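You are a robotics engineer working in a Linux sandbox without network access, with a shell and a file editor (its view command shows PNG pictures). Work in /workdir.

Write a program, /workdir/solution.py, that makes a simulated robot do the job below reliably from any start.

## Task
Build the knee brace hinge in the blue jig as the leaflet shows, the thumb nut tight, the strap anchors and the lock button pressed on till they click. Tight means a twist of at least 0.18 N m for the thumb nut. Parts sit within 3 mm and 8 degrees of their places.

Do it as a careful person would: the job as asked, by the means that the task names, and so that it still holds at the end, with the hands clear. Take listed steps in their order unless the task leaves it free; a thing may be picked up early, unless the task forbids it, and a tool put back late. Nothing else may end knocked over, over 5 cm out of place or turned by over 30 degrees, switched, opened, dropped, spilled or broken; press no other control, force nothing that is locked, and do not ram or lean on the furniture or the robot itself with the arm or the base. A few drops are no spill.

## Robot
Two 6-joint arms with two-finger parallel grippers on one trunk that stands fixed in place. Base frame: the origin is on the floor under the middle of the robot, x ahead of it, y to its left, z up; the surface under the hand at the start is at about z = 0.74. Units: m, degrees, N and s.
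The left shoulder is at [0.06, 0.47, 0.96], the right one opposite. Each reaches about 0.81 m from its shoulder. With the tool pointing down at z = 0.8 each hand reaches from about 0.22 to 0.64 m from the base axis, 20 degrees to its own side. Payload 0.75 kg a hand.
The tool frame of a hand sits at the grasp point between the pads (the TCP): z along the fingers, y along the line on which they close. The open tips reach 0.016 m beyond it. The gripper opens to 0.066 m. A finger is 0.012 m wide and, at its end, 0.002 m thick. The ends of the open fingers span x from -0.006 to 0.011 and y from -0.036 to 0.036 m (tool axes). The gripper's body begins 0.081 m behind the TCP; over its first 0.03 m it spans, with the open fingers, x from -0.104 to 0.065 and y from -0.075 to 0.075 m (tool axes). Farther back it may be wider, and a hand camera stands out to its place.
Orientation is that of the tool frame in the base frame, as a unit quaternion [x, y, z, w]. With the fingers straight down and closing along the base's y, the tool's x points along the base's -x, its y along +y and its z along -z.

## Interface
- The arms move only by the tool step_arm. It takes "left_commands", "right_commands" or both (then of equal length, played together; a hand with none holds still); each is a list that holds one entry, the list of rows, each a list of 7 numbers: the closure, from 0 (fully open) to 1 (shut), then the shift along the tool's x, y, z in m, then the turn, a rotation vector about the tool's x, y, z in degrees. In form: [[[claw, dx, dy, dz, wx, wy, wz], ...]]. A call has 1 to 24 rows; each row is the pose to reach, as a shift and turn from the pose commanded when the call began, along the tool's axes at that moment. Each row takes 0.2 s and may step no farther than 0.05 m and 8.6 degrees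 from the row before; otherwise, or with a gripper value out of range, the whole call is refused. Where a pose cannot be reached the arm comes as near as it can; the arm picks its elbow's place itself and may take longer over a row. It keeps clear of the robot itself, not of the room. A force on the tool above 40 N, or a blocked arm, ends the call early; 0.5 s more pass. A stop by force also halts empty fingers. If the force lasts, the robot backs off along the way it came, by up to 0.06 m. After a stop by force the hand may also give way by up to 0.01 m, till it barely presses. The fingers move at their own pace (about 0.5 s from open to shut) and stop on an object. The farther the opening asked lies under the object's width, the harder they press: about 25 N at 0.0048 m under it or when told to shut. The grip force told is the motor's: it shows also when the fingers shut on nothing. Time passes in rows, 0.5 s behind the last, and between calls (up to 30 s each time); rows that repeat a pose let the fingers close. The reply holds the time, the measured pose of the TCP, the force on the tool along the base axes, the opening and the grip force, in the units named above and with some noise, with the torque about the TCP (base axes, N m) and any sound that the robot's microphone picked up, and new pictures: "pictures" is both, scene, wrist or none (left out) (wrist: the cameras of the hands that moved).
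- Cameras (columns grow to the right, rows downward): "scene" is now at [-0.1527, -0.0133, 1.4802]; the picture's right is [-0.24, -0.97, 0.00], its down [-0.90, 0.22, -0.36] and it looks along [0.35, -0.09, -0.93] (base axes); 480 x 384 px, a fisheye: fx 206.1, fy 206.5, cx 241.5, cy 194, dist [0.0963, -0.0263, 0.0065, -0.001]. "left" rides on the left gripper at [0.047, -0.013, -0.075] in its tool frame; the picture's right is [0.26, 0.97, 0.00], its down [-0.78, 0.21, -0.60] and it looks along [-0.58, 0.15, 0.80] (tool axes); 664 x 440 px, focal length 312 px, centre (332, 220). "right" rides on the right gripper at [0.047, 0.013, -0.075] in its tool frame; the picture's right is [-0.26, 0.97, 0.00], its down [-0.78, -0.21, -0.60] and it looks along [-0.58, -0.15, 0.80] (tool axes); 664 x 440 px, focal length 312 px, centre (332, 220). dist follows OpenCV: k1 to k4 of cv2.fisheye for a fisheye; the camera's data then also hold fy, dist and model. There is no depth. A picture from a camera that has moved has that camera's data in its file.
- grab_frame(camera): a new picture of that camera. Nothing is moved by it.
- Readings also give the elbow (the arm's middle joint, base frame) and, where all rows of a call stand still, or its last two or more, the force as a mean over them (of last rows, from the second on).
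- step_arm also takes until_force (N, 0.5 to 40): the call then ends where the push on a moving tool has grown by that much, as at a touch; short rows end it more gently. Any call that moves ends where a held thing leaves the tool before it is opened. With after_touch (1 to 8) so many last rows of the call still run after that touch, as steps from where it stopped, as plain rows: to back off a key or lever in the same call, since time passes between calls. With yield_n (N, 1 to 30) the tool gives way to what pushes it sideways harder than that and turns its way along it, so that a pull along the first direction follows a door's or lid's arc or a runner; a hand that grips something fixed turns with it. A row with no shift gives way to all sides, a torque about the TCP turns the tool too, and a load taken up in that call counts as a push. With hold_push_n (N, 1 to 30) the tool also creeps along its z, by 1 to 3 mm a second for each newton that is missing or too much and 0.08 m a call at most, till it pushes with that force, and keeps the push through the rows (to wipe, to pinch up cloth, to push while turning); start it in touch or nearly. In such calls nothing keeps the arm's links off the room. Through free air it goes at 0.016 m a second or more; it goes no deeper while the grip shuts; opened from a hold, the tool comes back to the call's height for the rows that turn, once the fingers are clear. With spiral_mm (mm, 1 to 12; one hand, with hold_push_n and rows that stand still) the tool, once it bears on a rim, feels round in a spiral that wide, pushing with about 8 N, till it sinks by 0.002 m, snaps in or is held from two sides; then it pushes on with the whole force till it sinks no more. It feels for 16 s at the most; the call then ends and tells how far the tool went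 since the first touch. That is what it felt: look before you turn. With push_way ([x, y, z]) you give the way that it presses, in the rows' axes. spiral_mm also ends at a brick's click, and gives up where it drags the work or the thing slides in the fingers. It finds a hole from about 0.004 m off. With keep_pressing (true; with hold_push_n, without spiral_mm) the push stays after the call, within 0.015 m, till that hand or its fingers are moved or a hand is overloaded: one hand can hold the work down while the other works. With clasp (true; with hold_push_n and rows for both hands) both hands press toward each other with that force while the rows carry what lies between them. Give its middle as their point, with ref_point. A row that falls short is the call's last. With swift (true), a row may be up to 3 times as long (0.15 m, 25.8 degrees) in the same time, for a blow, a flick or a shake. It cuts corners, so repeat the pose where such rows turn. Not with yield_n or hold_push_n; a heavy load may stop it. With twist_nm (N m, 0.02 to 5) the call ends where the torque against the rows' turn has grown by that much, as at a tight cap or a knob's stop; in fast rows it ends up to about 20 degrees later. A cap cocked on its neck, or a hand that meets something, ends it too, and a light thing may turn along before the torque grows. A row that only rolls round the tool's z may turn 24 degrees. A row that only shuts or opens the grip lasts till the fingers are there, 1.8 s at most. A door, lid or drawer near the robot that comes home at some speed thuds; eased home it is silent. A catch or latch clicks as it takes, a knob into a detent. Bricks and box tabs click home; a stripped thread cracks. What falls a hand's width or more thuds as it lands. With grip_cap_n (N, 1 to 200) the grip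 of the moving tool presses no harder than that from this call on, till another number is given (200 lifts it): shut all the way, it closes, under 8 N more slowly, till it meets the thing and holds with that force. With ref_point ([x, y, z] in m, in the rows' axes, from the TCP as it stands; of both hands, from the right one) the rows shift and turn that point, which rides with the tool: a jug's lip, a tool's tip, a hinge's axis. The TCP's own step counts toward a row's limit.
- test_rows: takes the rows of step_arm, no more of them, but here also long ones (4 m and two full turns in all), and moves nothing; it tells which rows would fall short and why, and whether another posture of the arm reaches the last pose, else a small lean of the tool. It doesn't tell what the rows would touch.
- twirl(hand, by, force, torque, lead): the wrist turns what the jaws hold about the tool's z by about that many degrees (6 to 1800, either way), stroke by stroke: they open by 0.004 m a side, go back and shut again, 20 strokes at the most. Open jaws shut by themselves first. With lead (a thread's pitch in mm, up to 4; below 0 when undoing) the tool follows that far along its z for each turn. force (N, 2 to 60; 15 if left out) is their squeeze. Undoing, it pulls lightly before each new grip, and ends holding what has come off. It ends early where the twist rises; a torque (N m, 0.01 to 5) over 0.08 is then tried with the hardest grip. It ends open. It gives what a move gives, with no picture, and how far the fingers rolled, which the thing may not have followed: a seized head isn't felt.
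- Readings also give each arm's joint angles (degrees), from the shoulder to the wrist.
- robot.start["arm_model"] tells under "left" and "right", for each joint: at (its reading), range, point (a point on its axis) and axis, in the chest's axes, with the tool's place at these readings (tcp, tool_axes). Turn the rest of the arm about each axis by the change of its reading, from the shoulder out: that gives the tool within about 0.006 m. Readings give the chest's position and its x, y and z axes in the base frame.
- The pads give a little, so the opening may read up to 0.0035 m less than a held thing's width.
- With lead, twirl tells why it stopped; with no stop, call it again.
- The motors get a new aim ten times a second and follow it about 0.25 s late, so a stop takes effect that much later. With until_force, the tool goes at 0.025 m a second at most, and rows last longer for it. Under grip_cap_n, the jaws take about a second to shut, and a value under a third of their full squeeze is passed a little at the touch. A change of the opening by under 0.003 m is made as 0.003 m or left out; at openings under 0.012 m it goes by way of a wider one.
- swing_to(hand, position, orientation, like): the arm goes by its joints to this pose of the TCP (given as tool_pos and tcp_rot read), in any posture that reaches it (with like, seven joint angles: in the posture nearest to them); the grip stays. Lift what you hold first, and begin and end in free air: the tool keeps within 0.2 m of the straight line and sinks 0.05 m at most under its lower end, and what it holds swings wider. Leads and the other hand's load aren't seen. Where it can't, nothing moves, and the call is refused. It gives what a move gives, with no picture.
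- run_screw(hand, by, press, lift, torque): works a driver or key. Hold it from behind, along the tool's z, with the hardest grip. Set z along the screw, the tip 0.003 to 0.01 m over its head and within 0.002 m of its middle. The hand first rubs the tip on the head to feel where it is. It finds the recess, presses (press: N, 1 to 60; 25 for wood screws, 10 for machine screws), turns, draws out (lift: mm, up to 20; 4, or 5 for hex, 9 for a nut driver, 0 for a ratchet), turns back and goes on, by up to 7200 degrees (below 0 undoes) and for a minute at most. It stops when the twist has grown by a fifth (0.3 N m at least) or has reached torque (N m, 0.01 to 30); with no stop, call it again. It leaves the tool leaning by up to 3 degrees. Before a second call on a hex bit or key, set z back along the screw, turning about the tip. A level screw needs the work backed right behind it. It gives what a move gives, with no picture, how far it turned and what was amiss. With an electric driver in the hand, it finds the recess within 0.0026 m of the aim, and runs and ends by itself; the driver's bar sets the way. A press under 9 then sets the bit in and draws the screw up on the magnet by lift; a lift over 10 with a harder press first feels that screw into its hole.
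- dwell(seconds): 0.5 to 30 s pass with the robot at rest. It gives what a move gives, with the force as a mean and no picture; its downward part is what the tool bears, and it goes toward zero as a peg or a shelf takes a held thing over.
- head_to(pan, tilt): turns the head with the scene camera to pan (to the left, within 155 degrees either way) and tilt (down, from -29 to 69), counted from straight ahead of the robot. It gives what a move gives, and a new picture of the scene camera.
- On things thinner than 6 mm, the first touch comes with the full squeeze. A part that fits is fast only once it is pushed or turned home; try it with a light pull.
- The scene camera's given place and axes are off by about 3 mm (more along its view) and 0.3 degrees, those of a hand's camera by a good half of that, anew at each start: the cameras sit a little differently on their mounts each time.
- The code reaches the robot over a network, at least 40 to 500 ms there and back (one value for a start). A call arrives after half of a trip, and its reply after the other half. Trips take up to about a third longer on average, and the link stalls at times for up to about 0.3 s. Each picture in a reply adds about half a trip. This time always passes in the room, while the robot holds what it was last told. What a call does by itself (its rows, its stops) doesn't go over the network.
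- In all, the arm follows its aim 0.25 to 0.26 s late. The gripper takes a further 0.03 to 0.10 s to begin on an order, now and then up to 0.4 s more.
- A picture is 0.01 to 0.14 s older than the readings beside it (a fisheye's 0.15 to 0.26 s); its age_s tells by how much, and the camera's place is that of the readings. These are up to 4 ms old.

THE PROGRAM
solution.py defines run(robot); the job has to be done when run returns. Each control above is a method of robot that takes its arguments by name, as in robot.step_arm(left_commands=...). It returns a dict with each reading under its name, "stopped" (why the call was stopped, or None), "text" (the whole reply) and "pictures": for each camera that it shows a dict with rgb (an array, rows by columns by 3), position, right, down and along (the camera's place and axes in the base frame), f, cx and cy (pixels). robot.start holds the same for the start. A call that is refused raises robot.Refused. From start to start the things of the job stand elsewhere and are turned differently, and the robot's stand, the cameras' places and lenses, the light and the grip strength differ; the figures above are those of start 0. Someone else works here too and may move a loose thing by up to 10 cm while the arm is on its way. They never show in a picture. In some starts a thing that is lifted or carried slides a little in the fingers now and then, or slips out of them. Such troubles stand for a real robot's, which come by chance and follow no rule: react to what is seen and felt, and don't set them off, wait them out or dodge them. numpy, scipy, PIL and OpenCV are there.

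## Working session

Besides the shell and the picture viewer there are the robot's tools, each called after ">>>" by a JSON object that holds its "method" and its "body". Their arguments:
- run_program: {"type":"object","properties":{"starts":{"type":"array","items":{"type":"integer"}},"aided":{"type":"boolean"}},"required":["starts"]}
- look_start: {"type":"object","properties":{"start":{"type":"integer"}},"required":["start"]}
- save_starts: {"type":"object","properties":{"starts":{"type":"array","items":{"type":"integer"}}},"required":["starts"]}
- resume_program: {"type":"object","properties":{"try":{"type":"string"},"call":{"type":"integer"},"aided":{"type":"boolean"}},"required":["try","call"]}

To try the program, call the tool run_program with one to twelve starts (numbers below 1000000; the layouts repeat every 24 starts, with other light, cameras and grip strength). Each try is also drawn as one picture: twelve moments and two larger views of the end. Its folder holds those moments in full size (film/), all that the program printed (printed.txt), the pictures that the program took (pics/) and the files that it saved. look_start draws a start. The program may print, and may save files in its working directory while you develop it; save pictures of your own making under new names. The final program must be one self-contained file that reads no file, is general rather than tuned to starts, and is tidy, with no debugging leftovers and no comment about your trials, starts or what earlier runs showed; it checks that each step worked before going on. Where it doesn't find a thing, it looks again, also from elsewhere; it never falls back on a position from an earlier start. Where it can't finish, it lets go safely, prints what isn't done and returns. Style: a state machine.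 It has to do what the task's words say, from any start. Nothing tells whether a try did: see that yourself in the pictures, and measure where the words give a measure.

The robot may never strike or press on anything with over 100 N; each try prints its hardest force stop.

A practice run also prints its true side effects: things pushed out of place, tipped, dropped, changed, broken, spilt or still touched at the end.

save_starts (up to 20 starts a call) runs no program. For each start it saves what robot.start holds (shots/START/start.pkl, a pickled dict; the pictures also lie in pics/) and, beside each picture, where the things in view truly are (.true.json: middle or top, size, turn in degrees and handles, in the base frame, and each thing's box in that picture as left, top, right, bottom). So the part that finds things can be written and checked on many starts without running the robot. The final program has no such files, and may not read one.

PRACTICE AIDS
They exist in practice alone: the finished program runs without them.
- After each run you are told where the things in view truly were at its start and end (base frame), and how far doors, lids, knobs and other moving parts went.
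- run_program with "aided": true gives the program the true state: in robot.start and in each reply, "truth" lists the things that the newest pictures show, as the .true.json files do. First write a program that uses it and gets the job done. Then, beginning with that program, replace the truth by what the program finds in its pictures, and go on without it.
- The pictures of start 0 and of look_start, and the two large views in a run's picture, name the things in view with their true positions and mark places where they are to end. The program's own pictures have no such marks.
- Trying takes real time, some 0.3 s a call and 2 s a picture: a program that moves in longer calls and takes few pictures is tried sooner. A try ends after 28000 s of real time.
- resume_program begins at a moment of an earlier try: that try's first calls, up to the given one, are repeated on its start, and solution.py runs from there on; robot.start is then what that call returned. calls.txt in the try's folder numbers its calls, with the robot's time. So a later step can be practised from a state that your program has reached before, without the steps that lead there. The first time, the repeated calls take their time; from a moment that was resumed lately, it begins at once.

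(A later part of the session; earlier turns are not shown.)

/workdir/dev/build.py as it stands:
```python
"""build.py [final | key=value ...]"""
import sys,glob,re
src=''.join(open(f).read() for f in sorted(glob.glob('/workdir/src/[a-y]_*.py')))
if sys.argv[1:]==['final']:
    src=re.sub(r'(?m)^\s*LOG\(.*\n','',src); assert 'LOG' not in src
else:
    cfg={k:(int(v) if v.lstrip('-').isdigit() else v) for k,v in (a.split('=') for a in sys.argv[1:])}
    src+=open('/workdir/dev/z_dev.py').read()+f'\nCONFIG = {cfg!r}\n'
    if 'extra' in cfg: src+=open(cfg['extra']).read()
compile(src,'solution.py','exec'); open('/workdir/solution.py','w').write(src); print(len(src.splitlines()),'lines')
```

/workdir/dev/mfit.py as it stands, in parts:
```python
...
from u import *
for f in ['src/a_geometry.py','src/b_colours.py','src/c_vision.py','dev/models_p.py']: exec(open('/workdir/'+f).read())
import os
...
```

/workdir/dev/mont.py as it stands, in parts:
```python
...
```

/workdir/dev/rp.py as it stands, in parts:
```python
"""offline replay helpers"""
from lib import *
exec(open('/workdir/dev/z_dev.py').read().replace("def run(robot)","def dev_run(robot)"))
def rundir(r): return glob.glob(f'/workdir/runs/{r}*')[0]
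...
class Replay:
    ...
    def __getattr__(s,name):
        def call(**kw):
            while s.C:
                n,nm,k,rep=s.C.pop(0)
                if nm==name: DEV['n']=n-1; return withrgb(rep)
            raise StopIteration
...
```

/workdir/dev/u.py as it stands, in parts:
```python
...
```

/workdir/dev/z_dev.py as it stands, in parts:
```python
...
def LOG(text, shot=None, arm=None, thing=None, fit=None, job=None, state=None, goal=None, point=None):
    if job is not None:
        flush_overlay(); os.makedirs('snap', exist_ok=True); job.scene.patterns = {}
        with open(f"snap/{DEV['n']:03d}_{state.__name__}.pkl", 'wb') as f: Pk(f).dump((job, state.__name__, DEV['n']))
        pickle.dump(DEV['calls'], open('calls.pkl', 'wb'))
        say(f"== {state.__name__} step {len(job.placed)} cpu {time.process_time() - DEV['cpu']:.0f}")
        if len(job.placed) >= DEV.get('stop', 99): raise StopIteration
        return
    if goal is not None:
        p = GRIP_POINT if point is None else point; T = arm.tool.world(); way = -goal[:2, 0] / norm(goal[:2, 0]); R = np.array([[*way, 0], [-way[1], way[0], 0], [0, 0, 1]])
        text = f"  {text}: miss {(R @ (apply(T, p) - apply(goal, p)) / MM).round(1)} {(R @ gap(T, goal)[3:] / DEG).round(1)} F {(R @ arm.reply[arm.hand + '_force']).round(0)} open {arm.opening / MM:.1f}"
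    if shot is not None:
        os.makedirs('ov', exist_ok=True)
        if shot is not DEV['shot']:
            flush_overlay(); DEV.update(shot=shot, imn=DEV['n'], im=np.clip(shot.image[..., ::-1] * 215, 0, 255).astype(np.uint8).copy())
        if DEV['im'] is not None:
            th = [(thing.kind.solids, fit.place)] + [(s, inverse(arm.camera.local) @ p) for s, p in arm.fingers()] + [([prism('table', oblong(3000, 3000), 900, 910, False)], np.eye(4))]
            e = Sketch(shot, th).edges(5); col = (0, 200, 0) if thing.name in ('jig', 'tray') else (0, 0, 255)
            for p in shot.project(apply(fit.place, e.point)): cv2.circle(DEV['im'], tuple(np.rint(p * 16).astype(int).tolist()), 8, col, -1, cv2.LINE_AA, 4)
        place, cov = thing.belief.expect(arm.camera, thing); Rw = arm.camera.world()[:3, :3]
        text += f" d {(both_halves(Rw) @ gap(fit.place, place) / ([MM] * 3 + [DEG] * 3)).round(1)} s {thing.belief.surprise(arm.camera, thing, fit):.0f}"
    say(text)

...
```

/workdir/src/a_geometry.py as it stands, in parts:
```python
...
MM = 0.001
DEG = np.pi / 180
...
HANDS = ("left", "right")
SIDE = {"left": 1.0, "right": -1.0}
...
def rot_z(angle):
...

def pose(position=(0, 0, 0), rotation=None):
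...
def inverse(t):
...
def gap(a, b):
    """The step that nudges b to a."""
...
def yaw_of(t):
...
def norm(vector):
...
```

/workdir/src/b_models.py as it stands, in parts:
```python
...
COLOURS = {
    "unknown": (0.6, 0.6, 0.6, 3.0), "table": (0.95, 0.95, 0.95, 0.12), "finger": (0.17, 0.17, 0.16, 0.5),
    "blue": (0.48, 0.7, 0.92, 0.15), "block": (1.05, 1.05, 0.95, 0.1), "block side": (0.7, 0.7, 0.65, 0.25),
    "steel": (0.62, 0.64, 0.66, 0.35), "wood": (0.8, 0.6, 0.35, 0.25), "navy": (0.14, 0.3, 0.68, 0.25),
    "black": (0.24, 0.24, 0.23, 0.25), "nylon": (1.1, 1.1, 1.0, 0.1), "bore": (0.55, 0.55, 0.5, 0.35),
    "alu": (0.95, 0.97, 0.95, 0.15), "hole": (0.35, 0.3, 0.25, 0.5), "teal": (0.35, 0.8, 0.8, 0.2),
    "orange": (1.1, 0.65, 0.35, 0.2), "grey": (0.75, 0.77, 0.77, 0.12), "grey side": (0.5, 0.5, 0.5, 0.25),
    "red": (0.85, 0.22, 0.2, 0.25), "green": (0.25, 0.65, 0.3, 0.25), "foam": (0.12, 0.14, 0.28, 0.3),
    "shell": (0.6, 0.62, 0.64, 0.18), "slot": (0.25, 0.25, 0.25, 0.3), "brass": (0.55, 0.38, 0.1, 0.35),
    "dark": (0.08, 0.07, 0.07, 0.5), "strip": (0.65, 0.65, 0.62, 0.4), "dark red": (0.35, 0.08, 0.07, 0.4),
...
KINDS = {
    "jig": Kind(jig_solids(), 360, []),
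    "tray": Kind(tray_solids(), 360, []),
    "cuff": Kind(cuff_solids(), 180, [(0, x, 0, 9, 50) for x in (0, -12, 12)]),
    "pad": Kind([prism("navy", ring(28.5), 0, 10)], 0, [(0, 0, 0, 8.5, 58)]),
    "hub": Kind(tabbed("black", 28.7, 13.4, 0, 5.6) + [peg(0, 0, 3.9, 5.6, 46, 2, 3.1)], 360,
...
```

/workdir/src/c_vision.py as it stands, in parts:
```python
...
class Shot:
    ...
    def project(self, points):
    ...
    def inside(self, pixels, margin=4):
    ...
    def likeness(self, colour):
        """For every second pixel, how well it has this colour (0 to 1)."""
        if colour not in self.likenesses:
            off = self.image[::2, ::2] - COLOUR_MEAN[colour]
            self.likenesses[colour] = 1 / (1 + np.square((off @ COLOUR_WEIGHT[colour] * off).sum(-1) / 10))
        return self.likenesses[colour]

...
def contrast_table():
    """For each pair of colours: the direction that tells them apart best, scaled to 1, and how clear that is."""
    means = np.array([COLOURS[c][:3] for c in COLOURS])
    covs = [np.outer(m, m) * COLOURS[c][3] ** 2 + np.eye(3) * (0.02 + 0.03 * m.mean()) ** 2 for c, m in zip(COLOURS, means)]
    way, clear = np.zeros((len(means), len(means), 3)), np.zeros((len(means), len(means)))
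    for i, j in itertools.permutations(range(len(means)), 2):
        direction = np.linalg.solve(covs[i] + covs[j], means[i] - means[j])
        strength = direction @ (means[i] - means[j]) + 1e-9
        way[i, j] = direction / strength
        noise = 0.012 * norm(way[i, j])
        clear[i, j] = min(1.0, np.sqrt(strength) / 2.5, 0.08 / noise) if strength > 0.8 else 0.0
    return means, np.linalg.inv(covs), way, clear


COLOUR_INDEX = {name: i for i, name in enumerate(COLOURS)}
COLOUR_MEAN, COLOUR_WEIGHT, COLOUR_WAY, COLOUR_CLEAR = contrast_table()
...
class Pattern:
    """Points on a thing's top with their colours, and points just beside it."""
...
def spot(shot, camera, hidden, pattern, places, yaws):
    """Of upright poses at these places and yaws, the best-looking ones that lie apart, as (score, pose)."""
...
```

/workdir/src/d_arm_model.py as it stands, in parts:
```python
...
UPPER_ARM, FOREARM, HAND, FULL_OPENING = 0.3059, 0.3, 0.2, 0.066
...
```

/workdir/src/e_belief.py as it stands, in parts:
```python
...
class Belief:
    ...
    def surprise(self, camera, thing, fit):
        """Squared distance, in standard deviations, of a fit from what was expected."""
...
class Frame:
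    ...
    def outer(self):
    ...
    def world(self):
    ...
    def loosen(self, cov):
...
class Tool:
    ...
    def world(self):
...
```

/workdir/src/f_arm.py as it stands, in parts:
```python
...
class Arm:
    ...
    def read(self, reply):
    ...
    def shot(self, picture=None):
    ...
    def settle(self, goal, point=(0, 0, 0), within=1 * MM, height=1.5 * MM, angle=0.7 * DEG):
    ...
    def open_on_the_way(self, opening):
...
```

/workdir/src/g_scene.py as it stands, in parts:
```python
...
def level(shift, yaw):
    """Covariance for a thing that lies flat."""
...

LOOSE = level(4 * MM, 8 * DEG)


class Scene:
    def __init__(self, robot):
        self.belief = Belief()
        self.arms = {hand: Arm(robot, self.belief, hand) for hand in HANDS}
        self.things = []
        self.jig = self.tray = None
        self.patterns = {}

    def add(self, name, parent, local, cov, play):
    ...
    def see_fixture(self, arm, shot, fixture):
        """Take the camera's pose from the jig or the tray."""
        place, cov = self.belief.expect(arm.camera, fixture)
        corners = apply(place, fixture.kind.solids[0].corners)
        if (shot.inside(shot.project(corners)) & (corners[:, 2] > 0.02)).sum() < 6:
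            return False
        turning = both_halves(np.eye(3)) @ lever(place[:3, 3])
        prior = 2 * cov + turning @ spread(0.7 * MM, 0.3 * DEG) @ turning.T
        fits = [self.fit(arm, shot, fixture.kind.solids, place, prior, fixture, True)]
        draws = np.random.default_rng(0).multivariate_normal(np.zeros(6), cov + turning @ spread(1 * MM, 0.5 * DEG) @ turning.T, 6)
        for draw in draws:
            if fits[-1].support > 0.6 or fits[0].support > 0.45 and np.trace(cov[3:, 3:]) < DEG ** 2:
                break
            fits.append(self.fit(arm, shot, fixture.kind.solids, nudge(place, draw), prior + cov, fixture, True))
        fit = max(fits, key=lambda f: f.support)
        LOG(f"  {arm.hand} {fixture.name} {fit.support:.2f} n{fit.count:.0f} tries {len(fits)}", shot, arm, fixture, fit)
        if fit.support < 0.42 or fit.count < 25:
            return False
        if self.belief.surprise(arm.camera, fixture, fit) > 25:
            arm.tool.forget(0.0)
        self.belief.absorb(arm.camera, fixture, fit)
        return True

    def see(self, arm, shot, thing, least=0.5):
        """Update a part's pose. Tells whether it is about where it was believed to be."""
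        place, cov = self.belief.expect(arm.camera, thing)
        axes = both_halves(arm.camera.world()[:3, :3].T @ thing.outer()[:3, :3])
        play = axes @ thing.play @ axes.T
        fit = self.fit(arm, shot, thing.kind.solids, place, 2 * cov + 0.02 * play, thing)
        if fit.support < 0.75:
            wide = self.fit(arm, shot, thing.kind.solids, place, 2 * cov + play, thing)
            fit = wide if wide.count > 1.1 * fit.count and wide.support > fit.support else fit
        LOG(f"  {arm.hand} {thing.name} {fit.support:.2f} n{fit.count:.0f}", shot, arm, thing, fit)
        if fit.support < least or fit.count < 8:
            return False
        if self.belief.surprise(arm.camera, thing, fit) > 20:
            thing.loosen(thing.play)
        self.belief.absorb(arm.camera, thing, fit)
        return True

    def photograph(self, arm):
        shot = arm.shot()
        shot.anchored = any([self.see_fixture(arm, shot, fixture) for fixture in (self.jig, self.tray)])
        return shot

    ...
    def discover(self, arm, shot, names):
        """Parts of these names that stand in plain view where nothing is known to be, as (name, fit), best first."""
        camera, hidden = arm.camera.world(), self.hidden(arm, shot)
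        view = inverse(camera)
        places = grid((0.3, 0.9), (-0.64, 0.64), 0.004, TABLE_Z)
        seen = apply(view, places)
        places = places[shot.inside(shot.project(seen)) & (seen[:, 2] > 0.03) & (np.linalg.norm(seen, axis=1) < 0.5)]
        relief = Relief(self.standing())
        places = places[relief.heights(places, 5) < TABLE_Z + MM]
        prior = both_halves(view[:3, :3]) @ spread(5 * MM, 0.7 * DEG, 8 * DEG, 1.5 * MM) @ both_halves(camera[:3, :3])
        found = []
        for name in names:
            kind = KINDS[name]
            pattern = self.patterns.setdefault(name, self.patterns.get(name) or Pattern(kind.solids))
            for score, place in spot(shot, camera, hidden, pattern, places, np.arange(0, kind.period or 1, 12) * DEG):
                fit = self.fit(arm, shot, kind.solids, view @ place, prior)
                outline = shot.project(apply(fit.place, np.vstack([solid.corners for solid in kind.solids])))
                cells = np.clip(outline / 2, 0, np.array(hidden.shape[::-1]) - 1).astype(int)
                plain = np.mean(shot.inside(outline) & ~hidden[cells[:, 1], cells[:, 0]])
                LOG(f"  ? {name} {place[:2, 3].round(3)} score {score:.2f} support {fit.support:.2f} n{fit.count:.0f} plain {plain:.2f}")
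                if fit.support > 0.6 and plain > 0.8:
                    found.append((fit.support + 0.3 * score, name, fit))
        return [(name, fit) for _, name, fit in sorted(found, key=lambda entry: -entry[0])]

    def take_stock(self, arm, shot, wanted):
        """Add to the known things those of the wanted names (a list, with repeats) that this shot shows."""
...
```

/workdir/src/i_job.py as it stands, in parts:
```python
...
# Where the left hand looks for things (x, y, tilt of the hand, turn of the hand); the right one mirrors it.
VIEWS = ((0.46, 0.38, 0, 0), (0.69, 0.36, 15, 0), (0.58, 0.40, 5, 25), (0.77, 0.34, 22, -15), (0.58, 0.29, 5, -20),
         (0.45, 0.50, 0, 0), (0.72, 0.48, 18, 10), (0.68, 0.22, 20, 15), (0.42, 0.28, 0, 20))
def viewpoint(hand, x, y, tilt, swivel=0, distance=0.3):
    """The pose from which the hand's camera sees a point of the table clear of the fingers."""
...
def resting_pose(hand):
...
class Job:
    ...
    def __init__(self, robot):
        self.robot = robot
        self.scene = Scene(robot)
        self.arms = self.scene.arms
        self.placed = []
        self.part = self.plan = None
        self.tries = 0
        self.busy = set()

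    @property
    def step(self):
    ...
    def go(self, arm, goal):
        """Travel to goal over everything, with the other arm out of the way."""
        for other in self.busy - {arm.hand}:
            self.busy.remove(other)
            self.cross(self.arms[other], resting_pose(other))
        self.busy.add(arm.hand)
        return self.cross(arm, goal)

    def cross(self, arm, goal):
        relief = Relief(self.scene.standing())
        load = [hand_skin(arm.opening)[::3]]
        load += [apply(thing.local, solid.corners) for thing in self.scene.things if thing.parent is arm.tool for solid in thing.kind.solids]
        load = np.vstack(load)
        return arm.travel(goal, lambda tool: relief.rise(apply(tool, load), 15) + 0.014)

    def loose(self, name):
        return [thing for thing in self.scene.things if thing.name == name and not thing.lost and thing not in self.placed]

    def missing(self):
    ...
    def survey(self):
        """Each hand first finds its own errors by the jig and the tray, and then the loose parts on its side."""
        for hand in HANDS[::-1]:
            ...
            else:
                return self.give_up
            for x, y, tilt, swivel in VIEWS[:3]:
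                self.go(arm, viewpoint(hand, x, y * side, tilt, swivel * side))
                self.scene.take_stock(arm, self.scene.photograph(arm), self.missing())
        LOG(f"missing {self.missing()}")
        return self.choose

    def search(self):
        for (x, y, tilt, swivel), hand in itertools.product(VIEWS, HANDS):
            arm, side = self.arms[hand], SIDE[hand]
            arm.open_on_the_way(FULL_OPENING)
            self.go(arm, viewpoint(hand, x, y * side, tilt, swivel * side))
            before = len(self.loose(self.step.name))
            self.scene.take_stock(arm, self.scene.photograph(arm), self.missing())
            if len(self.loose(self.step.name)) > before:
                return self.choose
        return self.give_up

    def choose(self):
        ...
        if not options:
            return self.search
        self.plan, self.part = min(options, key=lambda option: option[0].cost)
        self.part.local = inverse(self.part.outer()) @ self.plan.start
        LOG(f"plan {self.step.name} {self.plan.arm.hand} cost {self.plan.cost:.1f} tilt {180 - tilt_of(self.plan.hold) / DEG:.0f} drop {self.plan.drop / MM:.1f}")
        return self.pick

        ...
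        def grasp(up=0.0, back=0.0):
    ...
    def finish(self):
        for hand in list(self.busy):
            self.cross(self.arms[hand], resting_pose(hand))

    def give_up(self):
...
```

```bash
cd /workdir; python3 - <<'E'
def sub(f,a,b,n=1):
    s=open('/workdir/src/'+f).read(); assert a in s,(f,a); open('/workdir/src/'+f,'w').write(s.replace(a,b))
sub('b_models.py','"blue": (0.48, 0.7, 0.92, 0.15)','"blue": (0.48, 0.67, 0.87, 0.18)')
sub('b_models.py','"block": (1.05, 1.05, 0.95, 0.1)','"block": (1.08, 1.06, 0.98, 0.1)')
sub('b_models.py','"block side": (0.7, 0.7, 0.65, 0.25)','"block side": (0.5, 0.52, 0.52, 0.35)')
sub('b_models.py','"steel": (0.62, 0.64, 0.66, 0.35)','"steel": (0.5, 0.52, 0.55, 0.38)')
sub('b_models.py','"wood": (0.8, 0.6, 0.35, 0.25)','"wood": (0.73, 0.56, 0.36, 0.25)')
sub('b_models.py','"navy": (0.14, 0.3, 0.68, 0.25)','"navy": (0.19, 0.34, 0.66, 0.25)')
sub('b_models.py','"black": (0.24, 0.24, 0.23, 0.25)','"black": (0.27, 0.27, 0.27, 0.27)')
sub('b_models.py','"red": (0.85, 0.22, 0.2, 0.25)','"red": (0.86, 0.27, 0.24, 0.25)')
sub('b_models.py','"foam": (0.12, 0.14, 0.28, 0.3)','"foam": (0.13, 0.17, 0.3, 0.3)')
sub('b_models.py','"shell": (0.6, 0.62, 0.64, 0.18)','"shell": (0.55, 0.56, 0.58, 0.18)')
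sub('c_vision.py','''    covs = [np.outer(m, m) * COLOURS[c][3] ** 2 + np.eye(3) * (0.02 + 0.03 * m.mean()) ** 2 for c, m in zip(COLOURS, means)]
''','''    covs = [np.outer(m, m) * COLOURS[c][3] ** 2 + np.outer(m - m.mean(), m - m.mean()) * 0.15 ** 2
            + np.eye(3) * (0.02 + 0.03 * m.mean()) ** 2 for c, m in zip(COLOURS, means)]
''')
sub('c_vision.py','''            off = self.image[::2, ::2] - COLOUR_MEAN[colour]
            self.likenesses[colour] = 1 / (1 + np.square((off @ COLOUR_WEIGHT[colour] * off).sum(-1) / 10))
''','''            offs = {c: self.image[::2, ::2] - COLOUR_MEAN[c] for c in (colour, COLOUR_INDEX["table"])}
            far = {c: (off @ COLOUR_WEIGHT[c] * off).sum(-1) for c, off in offs.items()}
            self.likenesses[colour] = (far[colour] <= far[COLOUR_INDEX["table"]] + 1) / (1 + np.square(far[colour] / 10))
''')
sub('g_scene.py','''        LOG(f"  {arm.hand} {thing.name} {fit.support:.2f} n{fit.count:.0f}", shot, arm, thing, fit)
        if fit.support < least or fit.count < 8:
            return False
        if self.belief.surprise(arm.camera, thing, fit) > 20:
            thing.loosen(thing.play)
''','''        if thing.name == "hub" and thing.parent is None:
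            fit = self.best_turn(arm, shot, thing.kind, fit, 2 * cov + play, thing)
        LOG(f"  {arm.hand} {thing.name} {fit.support:.2f} n{fit.count:.0f}", shot, arm, thing, fit)
        if fit.support < least or fit.count < 8:
            return False
        if self.belief.surprise(arm.camera, thing, fit) > 20:
            thing.loosen(thing.play + np.diag([0, 0, 0, 0, 0, yaw_of(inverse(place) @ fit.place) ** 2]))
''')
sub('g_scene.py','''    def photograph(self, arm):''','''    def best_turn(self, arm, shot, kind, fit, prior, thing=None):
        """A thing that is nearly round may fit better when turned."""
        turned = [self.fit(arm, shot, kind.solids, fit.place @ pose(rotation=rot_z(angle * DEG)), prior, thing) for angle in range(18, 360, 18)]
        best = max(turned, key=lambda other: other.support)
        return best if best.support > fit.support + 0.02 else fit

    def photograph(self, arm):''')
sub('g_scene.py','''                outline = shot.project''','''                if name == "hub" and fit.support > 0.5:
                    fit = self.best_turn(arm, shot, kind, fit, prior)
                outline = shot.project''')
sub('g_scene.py','''            pattern = self.patterns.setdefault(name, self.patterns.get(name) or Pattern(kind.solids))
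            for score, place in spot(shot, camera, hidden, pattern, places''','''            for score, place in spot(shot, camera, hidden, PATTERNS[name], places''')
sub('g_scene.py','''        self.patterns = {}
''','')
sub('g_scene.py','''LOOSE = level(4 * MM, 8 * DEG)
''','''LOOSE = level(4 * MM, 8 * DEG)
PATTERNS = {name: Pattern(kind.solids) for name, kind in KINDS.items() if kind.grips}
''')
sub('g_scene.py','''        if (shot.inside(shot.project(corners)) & (corners[:, 2] > 0.02)).sum() < 6:''','''        if (shot.inside(shot.project(corners)) & (corners[:, 2] > 0.02)).sum() < 4:''')
sub('g_scene.py','''            if fits[-1].support > 0.6 or''','''            if fits[-1].support > 0.6 or not fits[0].count or''')
sub('i_job.py','''        for other in self.busy - {arm.hand}:
            self.busy.remove(other)
            self.cross(self.arms[other], resting_pose(other))
        self.busy.add(arm.hand)
''','''        other = self.other(arm)
        way = np.linspace(arm.tool.world()[:2, 3], goal[:2, 3], 10)
        if np.linalg.norm(way - other.tool.world()[:2, 3], axis=1).min() < 0.38:
            self.rest(other)
''')
sub('i_job.py','''    def cross(self, arm, goal):''','''    def other(self, arm):
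        return self.arms[HANDS[1 - HANDS.index(arm.hand)]]

    def rest(self, arm):
        if norm(gap(arm.tool.world(), resting_pose(arm.hand))[:3]) > 0.05:
            self.cross(arm, resting_pose(arm.hand))

    def cross(self, arm, goal):''')
sub('i_job.py','''        self.busy = set()
''','')
sub('i_job.py','''        for hand in list(self.busy):
            self.cross(self.arms[hand], resting_pose(hand))
''','''        for arm in self.arms.values():
            self.rest(arm)
''')
sub('i_job.py','''            for x, y, tilt, swivel in VIEWS[:3]:
                self.go(arm, viewpoint(hand, x, y * side, tilt, swivel * side))
                self.scene.take_stock(arm, self.scene.photograph(arm), self.missing())
        LOG(f"missing {self.missing()}")
        return self.choose

    def search(self):
        for (x, y, tilt, swivel), hand in itertools.product(VIEWS, HANDS):
            arm, side = self.arms[hand], SIDE[hand]
            arm.open_on_the_way(FULL_OPENING)
            self.go(arm, viewpoint(hand, x, y * side, tilt, swivel * side))
            before = len(self.loose(self.step.name))
            self.scene.take_stock(arm, self.scene.photograph(arm), self.missing())
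            if len(self.loose(self.step.name)) > before:
                return self.choose
        return self.give_up
''','''            self.scan(arm, *VIEWS[0])
        for view, hand in itertools.product(VIEWS[1:5], HANDS[::-1]):
            if self.missing():
                self.scan(self.arms[hand], *view)
        LOG(f"missing {self.missing()}")
        return self.choose

    def search(self):
        before = len(self.loose(self.step.name))
        for view, hand in itertools.product(VIEWS, HANDS):
            self.scan(self.arms[hand], *view)
            if len(self.loose(self.step.name)) > before:
                return self.choose
        return self.give_up
''')
sub('i_job.py','''    def loose(self, name):''','''    def scan(self, arm, x, y, tilt, swivel):
        side = SIDE[arm.hand]
        arm.open_on_the_way(FULL_OPENING)
        self.go(arm, viewpoint(arm.hand, x, y * side, tilt, swivel * side))
        self.scene.take_stock(arm, self.scene.photograph(arm), self.missing())

    def loose(self, name):''')
sub('i_job.py','''                return self.search
            arm.settle(grasp(0.017)''','''                return self.search
            moved = gap(part.world(), plan.start)
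            if norm(moved[:3]) > 0.01 or norm(moved[3:]) > 10 * DEG:
                return self.choose
            arm.settle(grasp(0.017)''')
sub('i_job.py',"VIEWS = ((0.46, 0.38, 0, 0), (0.69, 0.36, 15, 0), (0.58, 0.40, 5, 25),","VIEWS = ((0.47, 0.39, 0, 0), (0.58, 0.40, 5, 25), (0.69, 0.36, 15, 0),")
s=open('dev/z_dev.py').read().replace("; job.scene.patterns = {}",""); open('dev/z_dev.py','w').write(s)
E
cat > dev/sub.py <<'E'
def sub(f,a,b):
    s=open('/workdir/src/'+f).read(); assert s.count(a)>=1,(f,a); open('/workdir/src/'+f,'w').write(s.replace(a,b))
def between(f,a,b,new):
    s=open('/workdir/src/'+f).read(); i=s.index(a); j=s.index(b,i) if b else len(s); open('/workdir/src/'+f,'w').write(s[:i]+new+s[j:])
E
for s in 0 1 2; do python3 dev/rp.py 013_start$s 003_survey 2>&1 | grep " + \|rror" | head -12 | cut -c1-60 | tr '\n' ' '; echo; done; grep "  ? " /tmp/rp/log.txt | awk '$9>0.55' | head -0
```

```text
TypeError: LOG() got an unexpected keyword argument 'job' 
TypeError: LOG() got an unexpected keyword argument 'job' 
TypeError: LOG() got an unexpected keyword argument 'job' grep: /tmp/rp/log.txt: No such file or directory
```

```bash
cd /workdir; sed -i "s#^from lib import \*#exec(open('/workdir/dev/lib.py').read())#" dev/rp.py; sed -i "s#^exec(open('/workdir/dev/rp.py').*#exec(open('/workdir/dev/rp.py').read().split('if __name__')[0])#" dev/colours.py
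for s in 0 1 2; do python3 dev/rp.py 013_start$s 003_survey 2>&1 | grep " + \|rror" | head -12 | cut -c1-45 | tr '\n' ' '; echo; done; grep "  ? " /tmp/rp/log.txt | grep -v "support 0.[0-4]" | cut -c1-100
```

```text
KeyError: 'left' 
KeyError: 'left' 
KeyError: 'left' 
[  7   14.0]   ? button [ 0.752 -0.408] score 0.75 support 0.91 n21 plain 1.00
[  7   14.0]   ? cuff [ 0.432 -0.432] score 0.98 support 0.97 n91 plain 1.00
[  7   14.0]   ? cuff [ 0.464 -0.316] score 0.91 support 0.97 n69 plain 0.94
[  7   14.0]   ? anchor [ 0.56  -0.304] score 0.98 support 0.96 n49 plain 1.00
[  7   14.0]   ? anchor [ 0.592 -0.396] score 0.96 support 0.96 n43 plain 1.00
[  7   14.0]   ? nut [ 0.7  -0.28] score 1.00 support 0.93 n28 plain 1.00
[  7   14.0]   ? nut [ 0.676 -0.284] score 0.77 support 0.93 n26 plain 1.00
```

```bash
cd /workdir; sed -i "s/if nm==name: DEV/if nm==name and k.keys()==kw.keys() and k.get('camera')==kw.get('camera'): DEV/" dev/rp.py; python3 dev/build.py stop=12
```

```text
1617 lines
```

>>> {"method": "run_program", "body": {"starts": [0,1,2,3,4,5]}}

```text
start 0: the program ran to its end; ended at 280 s after 178 calls; force stops 0; side effects: none; picture: runs/014_start0/film.png
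truly, at the start (base frame, m): round knee pad middle [0.657, 0.335, 0.745], turned -87.0 degrees; hinge hub middle [0.684, 0.426, 0.763], turned -90.0 degrees; long thigh bar middle [0.455, 0.146, 0.764], turned -93.0 degrees; nylon washer middle [0.388, -0.019, 0.759], turned -93.0 degrees; short calf bar middle [0.4, 0.157, 0.76], turned -93.0 degrees; nylon washer middle [0.442, -0.082, 0.759], turned -93.0 degrees; angle plate middle [0.41, -0.201, 0.762], turned -93.0 degrees; green stop pin middle [0.385, -0.08, 0.765], turned -93.0 degrees; red stop pin middle [0.383, -0.122, 0.765], turned -93.0 degrees; padded cuff middle [0.406, 0.33, 0.753], turned -112.0 degrees; padded cuff middle [0.417, 0.427, 0.753], turned -110.0 degrees; padded cuff middle [0.462, -0.322, 0.753], turned -86.0 degrees; padded cuff middle [0.509, -0.473, 0.753], turned -72.0 degrees; thumb nut middle [0.656, -0.278, 0.752], turned -113.0 degrees; lock button middle [0.771, -0.35, 0.747], turned -117.0 degrees; strap anchor middle [0.57, 0.363, 0.747], turned -79.0 degrees
truly, at the end (base frame, m): round knee pad middle [0.668, 0.328, 0.745], turned -80.0 degrees; hinge hub middle [0.684, 0.426, 0.763], turned -90.0 degrees; long thigh bar middle [0.455, 0.146, 0.764], turned -93.0 degrees; short calf bar middle [0.4, 0.157, 0.76], turned -93.0 degrees; angle plate middle [0.41, -0.201, 0.762], turned -93.0 degrees; padded cuff middle [0.591, 0.205, 0.772], turned -90.0 degrees; padded cuff middle [0.592, 0.115, 0.772], turned -90.0 degrees; padded cuff middle [0.593, -0.085, 0.779], turned -90.0 degrees; padded cuff middle [0.591, -0.166, 0.779], turned -90.0 degrees; strap anchor middle [0.57, 0.363, 0.747], turned -79.0 degrees; strap anchor middle [0.579, 0.451, 0.747],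 turned -55.0 degrees; strap anchor middle [0.675, -0.339, 0.747], turned -89.0 degrees; strap anchor middle [0.571, -0.384, 0.747], turned -85.0 degrees; hinge parts board middle [0.42, 0.009, 0.752], turned -93.0 degrees; knee brace hinge leaflet middle [0.815, 0.077, 0.873], turned -91.0 degrees
Not done: pad, hub, washer, thigh bar, washer, calf bar, washer, plate, green pin, red pin, nut, button, anchor, anchor, anchor, anchor
placed 4 t 280.3 calls 178 cpu 9

start 1: the program ran to its end; ended at 284 s after 184 calls; force stops 0; side effects: none; picture: runs/014_start1/film.png
truly, at the start (base frame, m): round knee pad middle [0.74, 0.311, 0.745], turned -93.0 degrees; hinge hub middle [0.752, 0.439, 0.763], turned -98.0 degrees; nylon washer middle [0.436, -0.013, 0.759], turned -91.0 degrees; long thigh bar middle [0.439, 0.156, 0.764], turned -91.0 degrees; nylon washer middle [0.379, -0.012, 0.759], turned -91.0 degrees; short calf bar middle [0.384, 0.165, 0.76], turned -91.0 degrees; nylon washer middle [0.435, -0.073, 0.759], turned -91.0 degrees; angle plate middle [0.408, -0.193, 0.762], turned -91.0 degrees; green stop pin middle [0.378, -0.073, 0.765], turned -91.0 degrees; red stop pin middle [0.377, -0.115, 0.765], turned -91.0 degrees; padded cuff middle [0.441, 0.34, 0.753], turned -92.0 degrees; padded cuff middle [0.46, 0.477, 0.753], turned -93.0 degrees; padded cuff middle [0.431, -0.287, 0.753], turned -93.0 degrees; padded cuff middle [0.448, -0.414, 0.753], turned -83.0 degrees; thumb nut middle [0.658, -0.316, 0.752], turned -128.0 degrees; strap anchor middle [0.582, 0.363, 0.747], turned -102.0 degrees
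truly, at the end (base frame, m): round knee pad middle [0.754, 0.31, 0.745], turned -99.0 degrees; hinge hub middle [0.752, 0.439, 0.763], turned -98.0 degrees; long thigh bar middle [0.439, 0.156, 0.764], turned -91.0 degrees; short calf bar middle [0.384, 0.165, 0.76], turned -91.0 degrees; angle plate middle [0.408, -0.193, 0.762], turned -91.0 degrees; padded cuff middle [0.591, 0.205, 0.772], turned -89.0 degrees; padded cuff middle [0.591, 0.116, 0.772], turned -90.0 degrees; padded cuff middle [0.592, -0.165, 0.779], turned -91.0 degrees; padded cuff middle [0.593, -0.085, 0.779], turned -90.0 degrees; thumb nut middle [0.658, -0.316, 0.752], turned -128.0 degrees; lock button middle [0.674, -0.442, 0.747], turned -70.0 degrees; strap anchor middle [0.582, 0.363, 0.747], turned -102.0 degrees; strap anchor middle [0.471, 0.408, 0.747], turned -85.0 degrees; strap anchor middle [0.526, -0.258, 0.747], turned -76.0 degrees; strap anchor middle [0.55, -0.371, 0.747], turned -91.0 degrees; hinge parts board middle [0.41, 0.017, 0.752], turned -91.0 degrees
Not done: pad, hub, washer, thigh bar, washer, calf bar, washer, plate, green pin, red pin, nut, button, anchor, anchor, anchor, anchor
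placed 4 t 284.2 calls 184 cpu 10

start 2: the program ran to its end; ended at 302 s after 164 calls; force stops 0; side effects: none; picture: runs/014_start2/film.png
truly, at the start (base frame, m): round knee pad middle [0.661, 0.317, 0.745], turned -116.0 degrees; hinge hub middle [0.765, 0.428, 0.763], turned -77.0 degrees; nylon washer middle [0.466, -0.029, 0.759], turned -91.0 degrees; long thigh bar middle [0.469, 0.14, 0.764], turned -91.0 degrees; nylon washer middle [0.409, -0.027, 0.759], turned -91.0 degrees; short calf bar middle [0.414, 0.15, 0.76], turned -91.0 degrees; nylon washer middle [0.465, -0.088, 0.759], turned -91.0 degrees; angle plate middle [0.437, -0.208, 0.762], turned -91.0 degrees; green stop pin middle [0.408, -0.088, 0.765], turned -91.0 degrees; red stop pin middle [0.407, -0.13, 0.765], turned -91.0 degrees; padded cuff middle [0.434, 0.323, 0.753], turned -103.0 degrees; padded cuff middle [0.431, 0.448, 0.753], turned -59.0 degrees; padded cuff middle [0.459, -0.313, 0.753], turned -93.0 degrees; padded cuff middle [0.429, -0.433, 0.753], turned -66.0 degrees; thumb nut middle [0.694, -0.278, 0.752], turned -73.0 degrees; lock button middle [0.769, -0.41, 0.747], turned -92.0 degrees
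truly, at the end (base frame, m): round knee pad middle [0.676, 0.311, 0.745], turned -128.0 degrees; hinge hub middle [0.765, 0.428, 0.763], turned -77.0 degrees; long thigh bar middle [0.469, 0.14, 0.764], turned -91.0 degrees; short calf bar middle [0.414, 0.15, 0.76], turned -91.0 degrees; angle plate middle [0.437, -0.208, 0.762], turned -91.0 degrees; padded cuff middle [0.591, 0.205, 0.772], turned -90.0 degrees; padded cuff middle [0.592, 0.115, 0.772], turned -90.0 degrees; padded cuff middle [0.593, -0.165, 0.779], turned -90.0 degrees; padded cuff middle [0.593, -0.085, 0.779], turned -90.0 degrees; thumb nut middle [0.694, -0.278, 0.752], turned -73.0 degrees; lock button middle [0.769, -0.41, 0.747], turned -92.0 degrees; strap anchor middle [0.547, 0.322, 0.747], turned -96.0 degrees; strap anchor middle [0.543, 0.427, 0.747], turned -97.0 degrees; strap anchor middle [0.557, -0.303, 0.747], turned -127.0 degrees; strap anchor middle [0.588, -0.397, 0.747], turned -61.0 degrees; hinge parts board middle [0.439, 0.002, 0.752], turned -91.0 degrees
Not done: pad, hub, washer, thigh bar, washer, calf bar, washer, plate, green pin, red pin, nut, button, anchor, anchor, anchor, anchor
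placed 4 t 302.0 calls 164 cpu 9

start 3: the program ran to its end; ended at 243 s after 163 calls; force stops 0; side effects: kb cuff3 is still touched; picture: runs/014_start3/film.png
truly, at the start (base frame, m): round knee pad middle [0.646, 0.34, 0.745], turned -89.0 degrees; hinge hub middle [0.699, 0.429, 0.763], turned -84.0 degrees; nylon washer middle [0.454, -0.035, 0.759], turned -94.0 degrees; long thigh bar middle [0.467, 0.134, 0.764], turned -94.0 degrees; nylon washer middle [0.398, -0.031, 0.759], turned -94.0 degrees; short calf bar middle [0.413, 0.146, 0.76], turned -94.0 degrees; nylon washer middle [0.45, -0.095, 0.759], turned -94.0 degrees; angle plate middle [0.415, -0.212, 0.762], turned -94.0 degrees; green stop pin middle [0.393, -0.091, 0.765], turned -94.0 degrees; red stop pin middle [0.39, -0.133, 0.765], turned -94.0 degrees; padded cuff middle [0.441, 0.339, 0.753], turned -90.0 degrees; padded cuff middle [0.4, 0.458, 0.753], turned -93.0 degrees; padded cuff middle [0.452, -0.327, 0.753], turned -83.0 degrees; padded cuff middle [0.458, -0.455, 0.753], turned -69.0 degrees; thumb nut middle [0.628, -0.289, 0.752], turned -53.0 degrees; lock button middle [0.665, -0.355, 0.747], turned -51.0 degrees
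truly, at the end (base frame, m): round knee pad middle [0.646, 0.34, 0.745], turned -89.0 degrees; hinge hub middle [0.699, 0.429, 0.763], turned -84.0 degrees; long thigh bar middle [0.467, 0.134, 0.764], turned -94.0 degrees; short calf bar middle [0.413, 0.146, 0.76], turned -94.0 degrees; angle plate middle [0.415, -0.212, 0.762], turned -94.0 degrees; padded cuff middle [0.591, 0.205, 0.772], turned -90.0 degrees; padded cuff middle [0.592, 0.114, 0.772], turned -90.0 degrees; padded cuff middle [0.452, -0.327, 0.753], turned -83.0 degrees; padded cuff middle [0.595, -0.085, 0.793], turned -90.0 degrees; thumb nut middle [0.628, -0.289, 0.752], turned -53.0 degrees; strap anchor middle [0.55, 0.361, 0.747], turned -116.0 degrees; strap anchor middle [0.59, 0.448, 0.747], turned -94.0 degrees; hinge parts board middle [0.43, -0.003, 0.752], turned -94.0 degrees; knee brace hinge leaflet middle [0.833, 0.084, 0.873], turned -93.0 degrees
Not done: cuff, cuff, pad, hub, washer, thigh bar, washer, calf bar, washer, plate, green pin, red pin, nut, button, anchor, anchor, anchor, anchor
placed 2 t 242.7 calls 163 cpu 8

start 4: the program ran to its end; ended at 207 s after 146 calls; force stops 0; side effects: kb cuff3 is still touched; picture: runs/014_start4/film.png
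truly, at the start (base frame, m): round knee pad middle [0.699, 0.324, 0.745], turned -109.0 degrees; hinge hub middle [0.714, 0.427, 0.763], turned -125.0 degrees; nylon washer middle [0.448, -0.032, 0.759], turned -91.0 degrees; long thigh bar middle [0.451, 0.137, 0.764], turned -91.0 degrees; nylon washer middle [0.391, -0.031, 0.759], turned -91.0 degrees; short calf bar middle [0.396, 0.146, 0.76], turned -91.0 degrees; nylon washer middle [0.447, -0.092, 0.759], turned -91.0 degrees; angle plate middle [0.42, -0.211, 0.762], turned -91.0 degrees; green stop pin middle [0.39, -0.092, 0.765], turned -91.0 degrees; red stop pin middle [0.389, -0.134, 0.765], turned -91.0 degrees; padded cuff middle [0.444, 0.329, 0.753], turned -95.0 degrees; padded cuff middle [0.446, 0.425, 0.753], turned -67.0 degrees; padded cuff middle [0.456, -0.318, 0.753], turned -76.0 degrees; padded cuff middle [0.433, -0.443, 0.753], turned -97.0 degrees; thumb nut middle [0.696, -0.311, 0.752], turned -61.0 degrees; lock button middle [0.596, -0.299, 0.747], turned -89.0 degrees
truly, at the end (base frame, m): round knee pad middle [0.699, 0.324, 0.745], turned -109.0 degrees; hinge hub middle [0.714, 0.427, 0.763], turned -125.0 degrees; long thigh bar middle [0.451, 0.137, 0.764], turned -91.0 degrees; short calf bar middle [0.396, 0.146, 0.76], turned -91.0 degrees; angle plate middle [0.42, -0.211, 0.762], turned -91.0 degrees; padded cuff middle [0.591, 0.205, 0.772], turned -90.0 degrees; padded cuff middle [0.591, 0.115, 0.772], turned -90.0 degrees; padded cuff middle [0.456, -0.31, 0.753], turned -75.0 degrees; padded cuff middle [0.594, -0.083, 0.796], turned -90.0 degrees; thumb nut middle [0.696, -0.311, 0.752], turned -61.0 degrees; strap anchor middle [0.584, 0.306, 0.747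], turned -59.0 degrees; strap anchor middle [0.562, 0.394, 0.747], turned -91.0 degrees; hinge parts board middle [0.421, -0.001, 0.752], turned -91.0 degrees; knee brace hinge leaflet middle [0.854, -0.028, 0.873], turned -96.0 degrees
Not done: cuff, cuff, pad, hub, washer, thigh bar, washer, calf bar, washer, plate, green pin, red pin, nut, button, anchor, anchor, anchor, anchor
placed 2 t 206.6 calls 146 cpu 10

start 5: the program ran to its end; ended at 200 s after 121 calls; force stops 0; side effects: kb cuff1 is still touched; picture: runs/014_start5/film.png
truly, at the start (base frame, m): round knee pad middle [0.701, 0.246, 0.745], turned -93.0 degrees; hinge hub middle [0.774, 0.366, 0.763], turned -57.0 degrees; nylon washer middle [0.476, -0.019, 0.759], turned -88.0 degrees; long thigh bar middle [0.47, 0.15, 0.764], turned -88.0 degrees; nylon washer middle [0.419, -0.021, 0.759], turned -88.0 degrees; short calf bar middle [0.415, 0.156, 0.76], turned -88.0 degrees; nylon washer middle [0.478, -0.079, 0.759], turned -88.0 degrees; angle plate middle [0.456, -0.2, 0.762], turned -88.0 degrees; green stop pin middle [0.421, -0.082, 0.765], turned -88.0 degrees; red stop pin middle [0.422, -0.124, 0.765], turned -88.0 degrees; padded cuff middle [0.424, 0.331, 0.753], turned -86.0 degrees; padded cuff middle [0.414, 0.404, 0.753], turned -94.0 degrees; padded cuff middle [0.448, -0.303, 0.753], turned -76.0 degrees; padded cuff middle [0.452, -0.418, 0.753], turned -62.0 degrees; thumb nut middle [0.643, -0.269, 0.752], turned -101.0 degrees; lock button middle [0.768, -0.341, 0.747], turned -81.0 degrees
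truly, at the end (base frame, m): hinge hub middle [0.774, 0.366, 0.763], turned -57.0 degrees; long thigh bar middle [0.47, 0.15, 0.764], turned -88.0 degrees; short calf bar middle [0.415, 0.156, 0.76], turned -88.0 degrees; nylon washer middle [0.478, -0.079, 0.759], turned -88.0 degrees; angle plate middle [0.456, -0.2, 0.762], turned -88.0 degrees; red stop pin middle [0.422, -0.124, 0.765], turned -88.0 degrees; padded cuff middle [0.592, 0.205, 0.772], turned -90.0 degrees; padded cuff middle [0.591, 0.116, 0.788], turned -90.0 degrees; padded cuff middle [0.448, -0.303, 0.753], turned -76.0 degrees; padded cuff middle [0.452, -0.418, 0.753], turned -62.0 degrees; thumb nut middle [0.643, -0.269, 0.752], turned -101.0 degrees; lock button middle [0.768, -0.341, 0.747], turned -81.0 degrees; strap anchor middle [0.552, 0.325, 0.747], turned -72.0 degrees; strap anchor middle [0.561, -0.285, 0.747], turned -107.0 degrees; strap anchor middle [0.57, -0.35, 0.747], turned -75.0 degrees; hinge parts board middle [0.448, 0.01, 0.752], turned -88.0 degrees
Not done: cuff, cuff, cuff, pad, hub, washer, thigh bar, washer, calf bar, washer, plate, green pin, red pin, nut, button, anchor, anchor, anchor, anchor
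placed 1 t 199.6 calls 121 cpu 9
```

```bash
cd /workdir; f(){ grep -v "  ? \| jig \| tray " runs/$1*/log.txt | awk "/step $2/{p=1} p" | cut -c1-130 | head -$3; }; f 014_start0 4 34; echo; f 014_start3 2 60
```

```text
[114  179.5] == choose step 4 cpu 7
[114  179.5] plan pad left cost 8.0 tilt 51 drop 0.0
[114  179.5] == pick step 4 cpu 7
[117  186.3]   left pad 0.95 n57 d [-0.6  0.7 -0.8 -0.2  0.1  0.4] s 6
[121  192.9]   left pad 0.97 n74 d [ 0.1 -0.2 -0.8 -0.4 -0.   0.7] s 5
[125  198.7]   grasp: miss [ 1.4 -0.6  0.6] [-0.2 -0.3  0. ] F [-1. -4.  1.] open 66.1
[126  200.4]   opening 38.1 of 58
[128  203.5] == choose step 4 cpu 7
[128  203.5] plan pad left cost 9.3 tilt 43 drop 7.3
[128  203.5] == pick step 4 cpu 7
[130  206.9]   left pad 0.90 n56 d [ 1.  -3.3 -0.2 -0.  -0.  -0.9] s 1
[133  212.2]   left pad 0.93 n77 d [ 0.3 -0.1 -0.2 -0.1 -0.2 -1. ] s 1
[135  215.2]   grasp: miss [-0.7  0.3  1.3] [0.1 0.1 0.8] F [-2. -1.  2.] open 66.1
[136  216.9]   opening 38.6 of 58
[138  220.0] == choose step 4 cpu 8
[138  220.0] plan pad left cost 9.9 tilt 43 drop 8.4
[138  220.0] == pick step 4 cpu 8
[140  221.9]   left pad 0.92 n58 d [ 1.8 -0.2 -0.1  0.  -0.  -0.3] s 0
[142  226.0]   left pad 0.98 n79 d [-0.3 -0.2 -0.3 -0.1 -0.3 -0.7] s 2
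[144  229.1]   grasp: miss [-0.6  0.7  1.7] [0.1 0.1 0.3] F [-2. -1.  2.] open 66.1
[145  231.0]   opening 38.1 of 58
[147  234.2] == choose step 4 cpu 8
[147  234.2] plan pad left cost 9.9 tilt 43 drop 8.4
[147  234.2] == pick step 4 cpu 8
[149  236.2]   left pad 0.95 n56 d [ 3.3 -2.1 -0.1 -0.  -0.1  1.8] s 1
[151  240.2]   left pad 0.94 n78 d [-0.  -0.1 -0.1 -0.  -0.2 -0.2] s 1
[153  243.4]   grasp: miss [0.4 1.  1.4] [ 0.1 -0.   0.1] F [-2. -2.  1.] open 66.1
[154  245.3]   opening 38.1 of 58
[156  248.3] == choose step 4 cpu 8
[156  248.3] plan pad left cost 9.8 tilt 43 drop 8.4
[156  248.3] == pick step 4 cpu 8
[158  250.3]   left pad 0.97 n57 d [ 3.  -0.  -0.1 -0.  -0.1  3.6] s 1
[160  254.3]   left pad 0.95 n79 d [-0.  -0.  -0.  -0.1 -0.2 -2.6] s 1
[164  260.0]   grasp: miss [-1.1  0.4  0.9] [-0.2  0.1 -0.1] F [-2. -1.  1.] open 66.1

[ 73  118.2] == choose step 2 cpu 6
[ 73  118.2] plan cuff right cost 4.8 tilt 43 drop 0.0
[ 73  118.2] == pick step 2 cpu 6
[ 75  124.2]   right cuff 0.99 n180 d [ 0.8  0.6 -0.2 -0.   0.   0. ] s 0
[ 77  128.4]   right cuff 0.95 n180 d [ 0.5  0.  -0.2  0.2 -0.1  0. ] s 1
[ 81  134.7]   grasp: miss [-0.4 -0.3 -0.2] [ 0.7 -0.9 -0.9] F [-2.  1.  2.] open 61.9
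[ 82  136.5]   opening 49.3 of 50
[ 83  138.2] == place step 2 cpu 6
[ 86  147.6]   right cuff 0.90 n185 d [-0.7 -0.3 -1.3 -0.1  0.9 -0.3] s 7
[ 92  156.5]   right cuff 0.89 n183 d [ 0.2 -0.1 -0.1 -0.1 -0.  -0.1] s 1
[ 92  156.5]   hover: miss [ 1.3 -0.1  1.9] [-0.   0.4 -0.3] F [-2. -1. -0.] open 49.3
[ 96  161.0]   right cuff 0.88 n182 d [ 0.1 -0.1 -0.1 -0.   0.  -0.1] s 0
[ 96  161.0]   hover: miss [1.7 0.4 1.2] [-0.1 -0.2 -0. ] F [-2. -2. -1.] open 49.3
[102  168.3]   right cuff 0.90 n187 d [ 0.1 -0.  -0.1  0.   0.  -0. ] s 0
[102  168.3]   hover: miss [ 2.3 -0.4  3.3] [-0.1 -0.1 -0.6] F [ 1.  2. -1.] open 49.3
[103  170.7]   entry: miss [3.8 0.9 4.3] [-0.1 -0.4 -0.3] F [-3. -4.  3.] open 49.3
[104  170.7]   right cuff 0.80 n161 d [ 0.1  0.1  0.3  0.2 -0.6  0.3] s 4
[104  170.7]   entry: miss [5.2 1.  5.2] [ 0.  -0.6 -0.3] F [-3. -4.  3.] open 49.3
[109  176.9]   right cuff 0.86 n176 d [-0.1 -0.1 -0.1 -0.1  0.1 -0.1] s 0
[109  176.9]   hover: miss [1.  0.4 0.3] [-0.4 -0.1  0.3] F [ 4.  3. -1.] open 49.3
[116  185.6]   right cuff 0.88 n183 d [ 0.1  0.  -0.   0.  -0.  -0.1] s 0
[116  185.6]   hover: miss [1.7 0.9 1.6] [-0.1 -0.4  0.2] F [ 2.  3. -1.] open 49.3
[119  188.8]   right cuff 0.88 n182 d [ 0.1 -0.  -0.  -0.  -0.  -0.1] s 0
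[119  188.8]   hover: miss [0.9 0.2 1.7] [-0.1  0.  -0.2] F [-3. -3.  2.] open 49.0
[120  191.0]   entry: miss [0.9 0.3 2.9] [-0.3  0.1 -0.2] F [-8. -7.  5.] open 49.3
[121  191.0]   right cuff 0.86 n177 d [ 0.1  0.1  0.3  0.2 -0.5  0.3] s 3
[121  191.0]   entry: miss [2.1 0.4 3.7] [-0.4 -0.2 -0.2] F [-8. -7.  5.] open 49.3
[128  199.8]   right cuff 0.89 n181 d [-0.1 -0.1 -0.  -0.1  0.1 -0.2] s 0
[128  199.8]   hover: miss [1.6 0.4 0.1] [-0.3 -0.  -0.2] F [ 0.  0. -1.] open 49.0
[134  207.1]   right cuff 0.88 n180 d [ 0.  0. -0.  0.  0. -0.] s 0
[134  207.1]   hover: miss [1.  0.3 0.5] [-0.4 -0.2 -0.1] F [-1. -1. -0.] open 49.0
[141  215.7]   right cuff 0.90 n187 d [ 0.1  0.1 -0.1  0.1 -0.  -0.1] s 0
[141  215.7]   hover: miss [2.3 0.6 2.4] [ 0.  -0.2 -0.3] F [ 2.  3. -1.] open 49.0
[142  218.0]   entry: miss [3.8 0.7 4.7] [ 0.2 -0.3 -0.2] F [-4. -4.  2.] open 49.0
[143  218.0]   right cuff 0.80 n162 d [ 0.1  0.2  0.3  0.2 -0.4  0.4] s 4
[143  218.0]   entry: miss [5.3 1.2 5.3] [ 0.2 -0.6 -0.2] F [-4. -4.  2.] open 49.0
[147  222.5]   right cuff 0.90 n184 d [-0.  -0.1 -0.1 -0.1  0.1 -0.2] s 0
[147  222.5]   hover: miss [1.6 0.1 1.2] [-0.1  0.3 -0.4] F [ 1.  1. -1.] open 49.0
[154  231.3]   right cuff 0.89 n185 d [ 0.1  0.1 -0.1  0.  -0.   0. ] s 0
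[154  231.3]   hover: miss [ 1.5 -0.   2.6] [-0.1  0.2 -0.5] F [-0. -1.  0.] open 49.0
[160  238.6]   right cuff 0.87 n180 d [-0. -0.  0. -0.  0. -0.] s 0
[160  238.6]   hover: miss [ 1.4 -0.2  1.2] [ 0.1  0.1 -0.3] F [-1. -2. -1.] open 49.0
[161  240.8]   entry: miss [3.4 0.9 4.7] [ 0.1 -0.2 -0.3] F [-4. -4.  4.] open 49.0
[162  240.8]   right cuff 0.80 n163 d [ 0.1  0.1  0.3  0.2 -0.4  0.3] s 3
[162  240.8]   entry: miss [4.7 1.3 5.3] [ 0.1 -0.4 -0.2] F [-4. -4.  4.] open 49.0
[163  242.7] == give_up step 2 cpu 8
```

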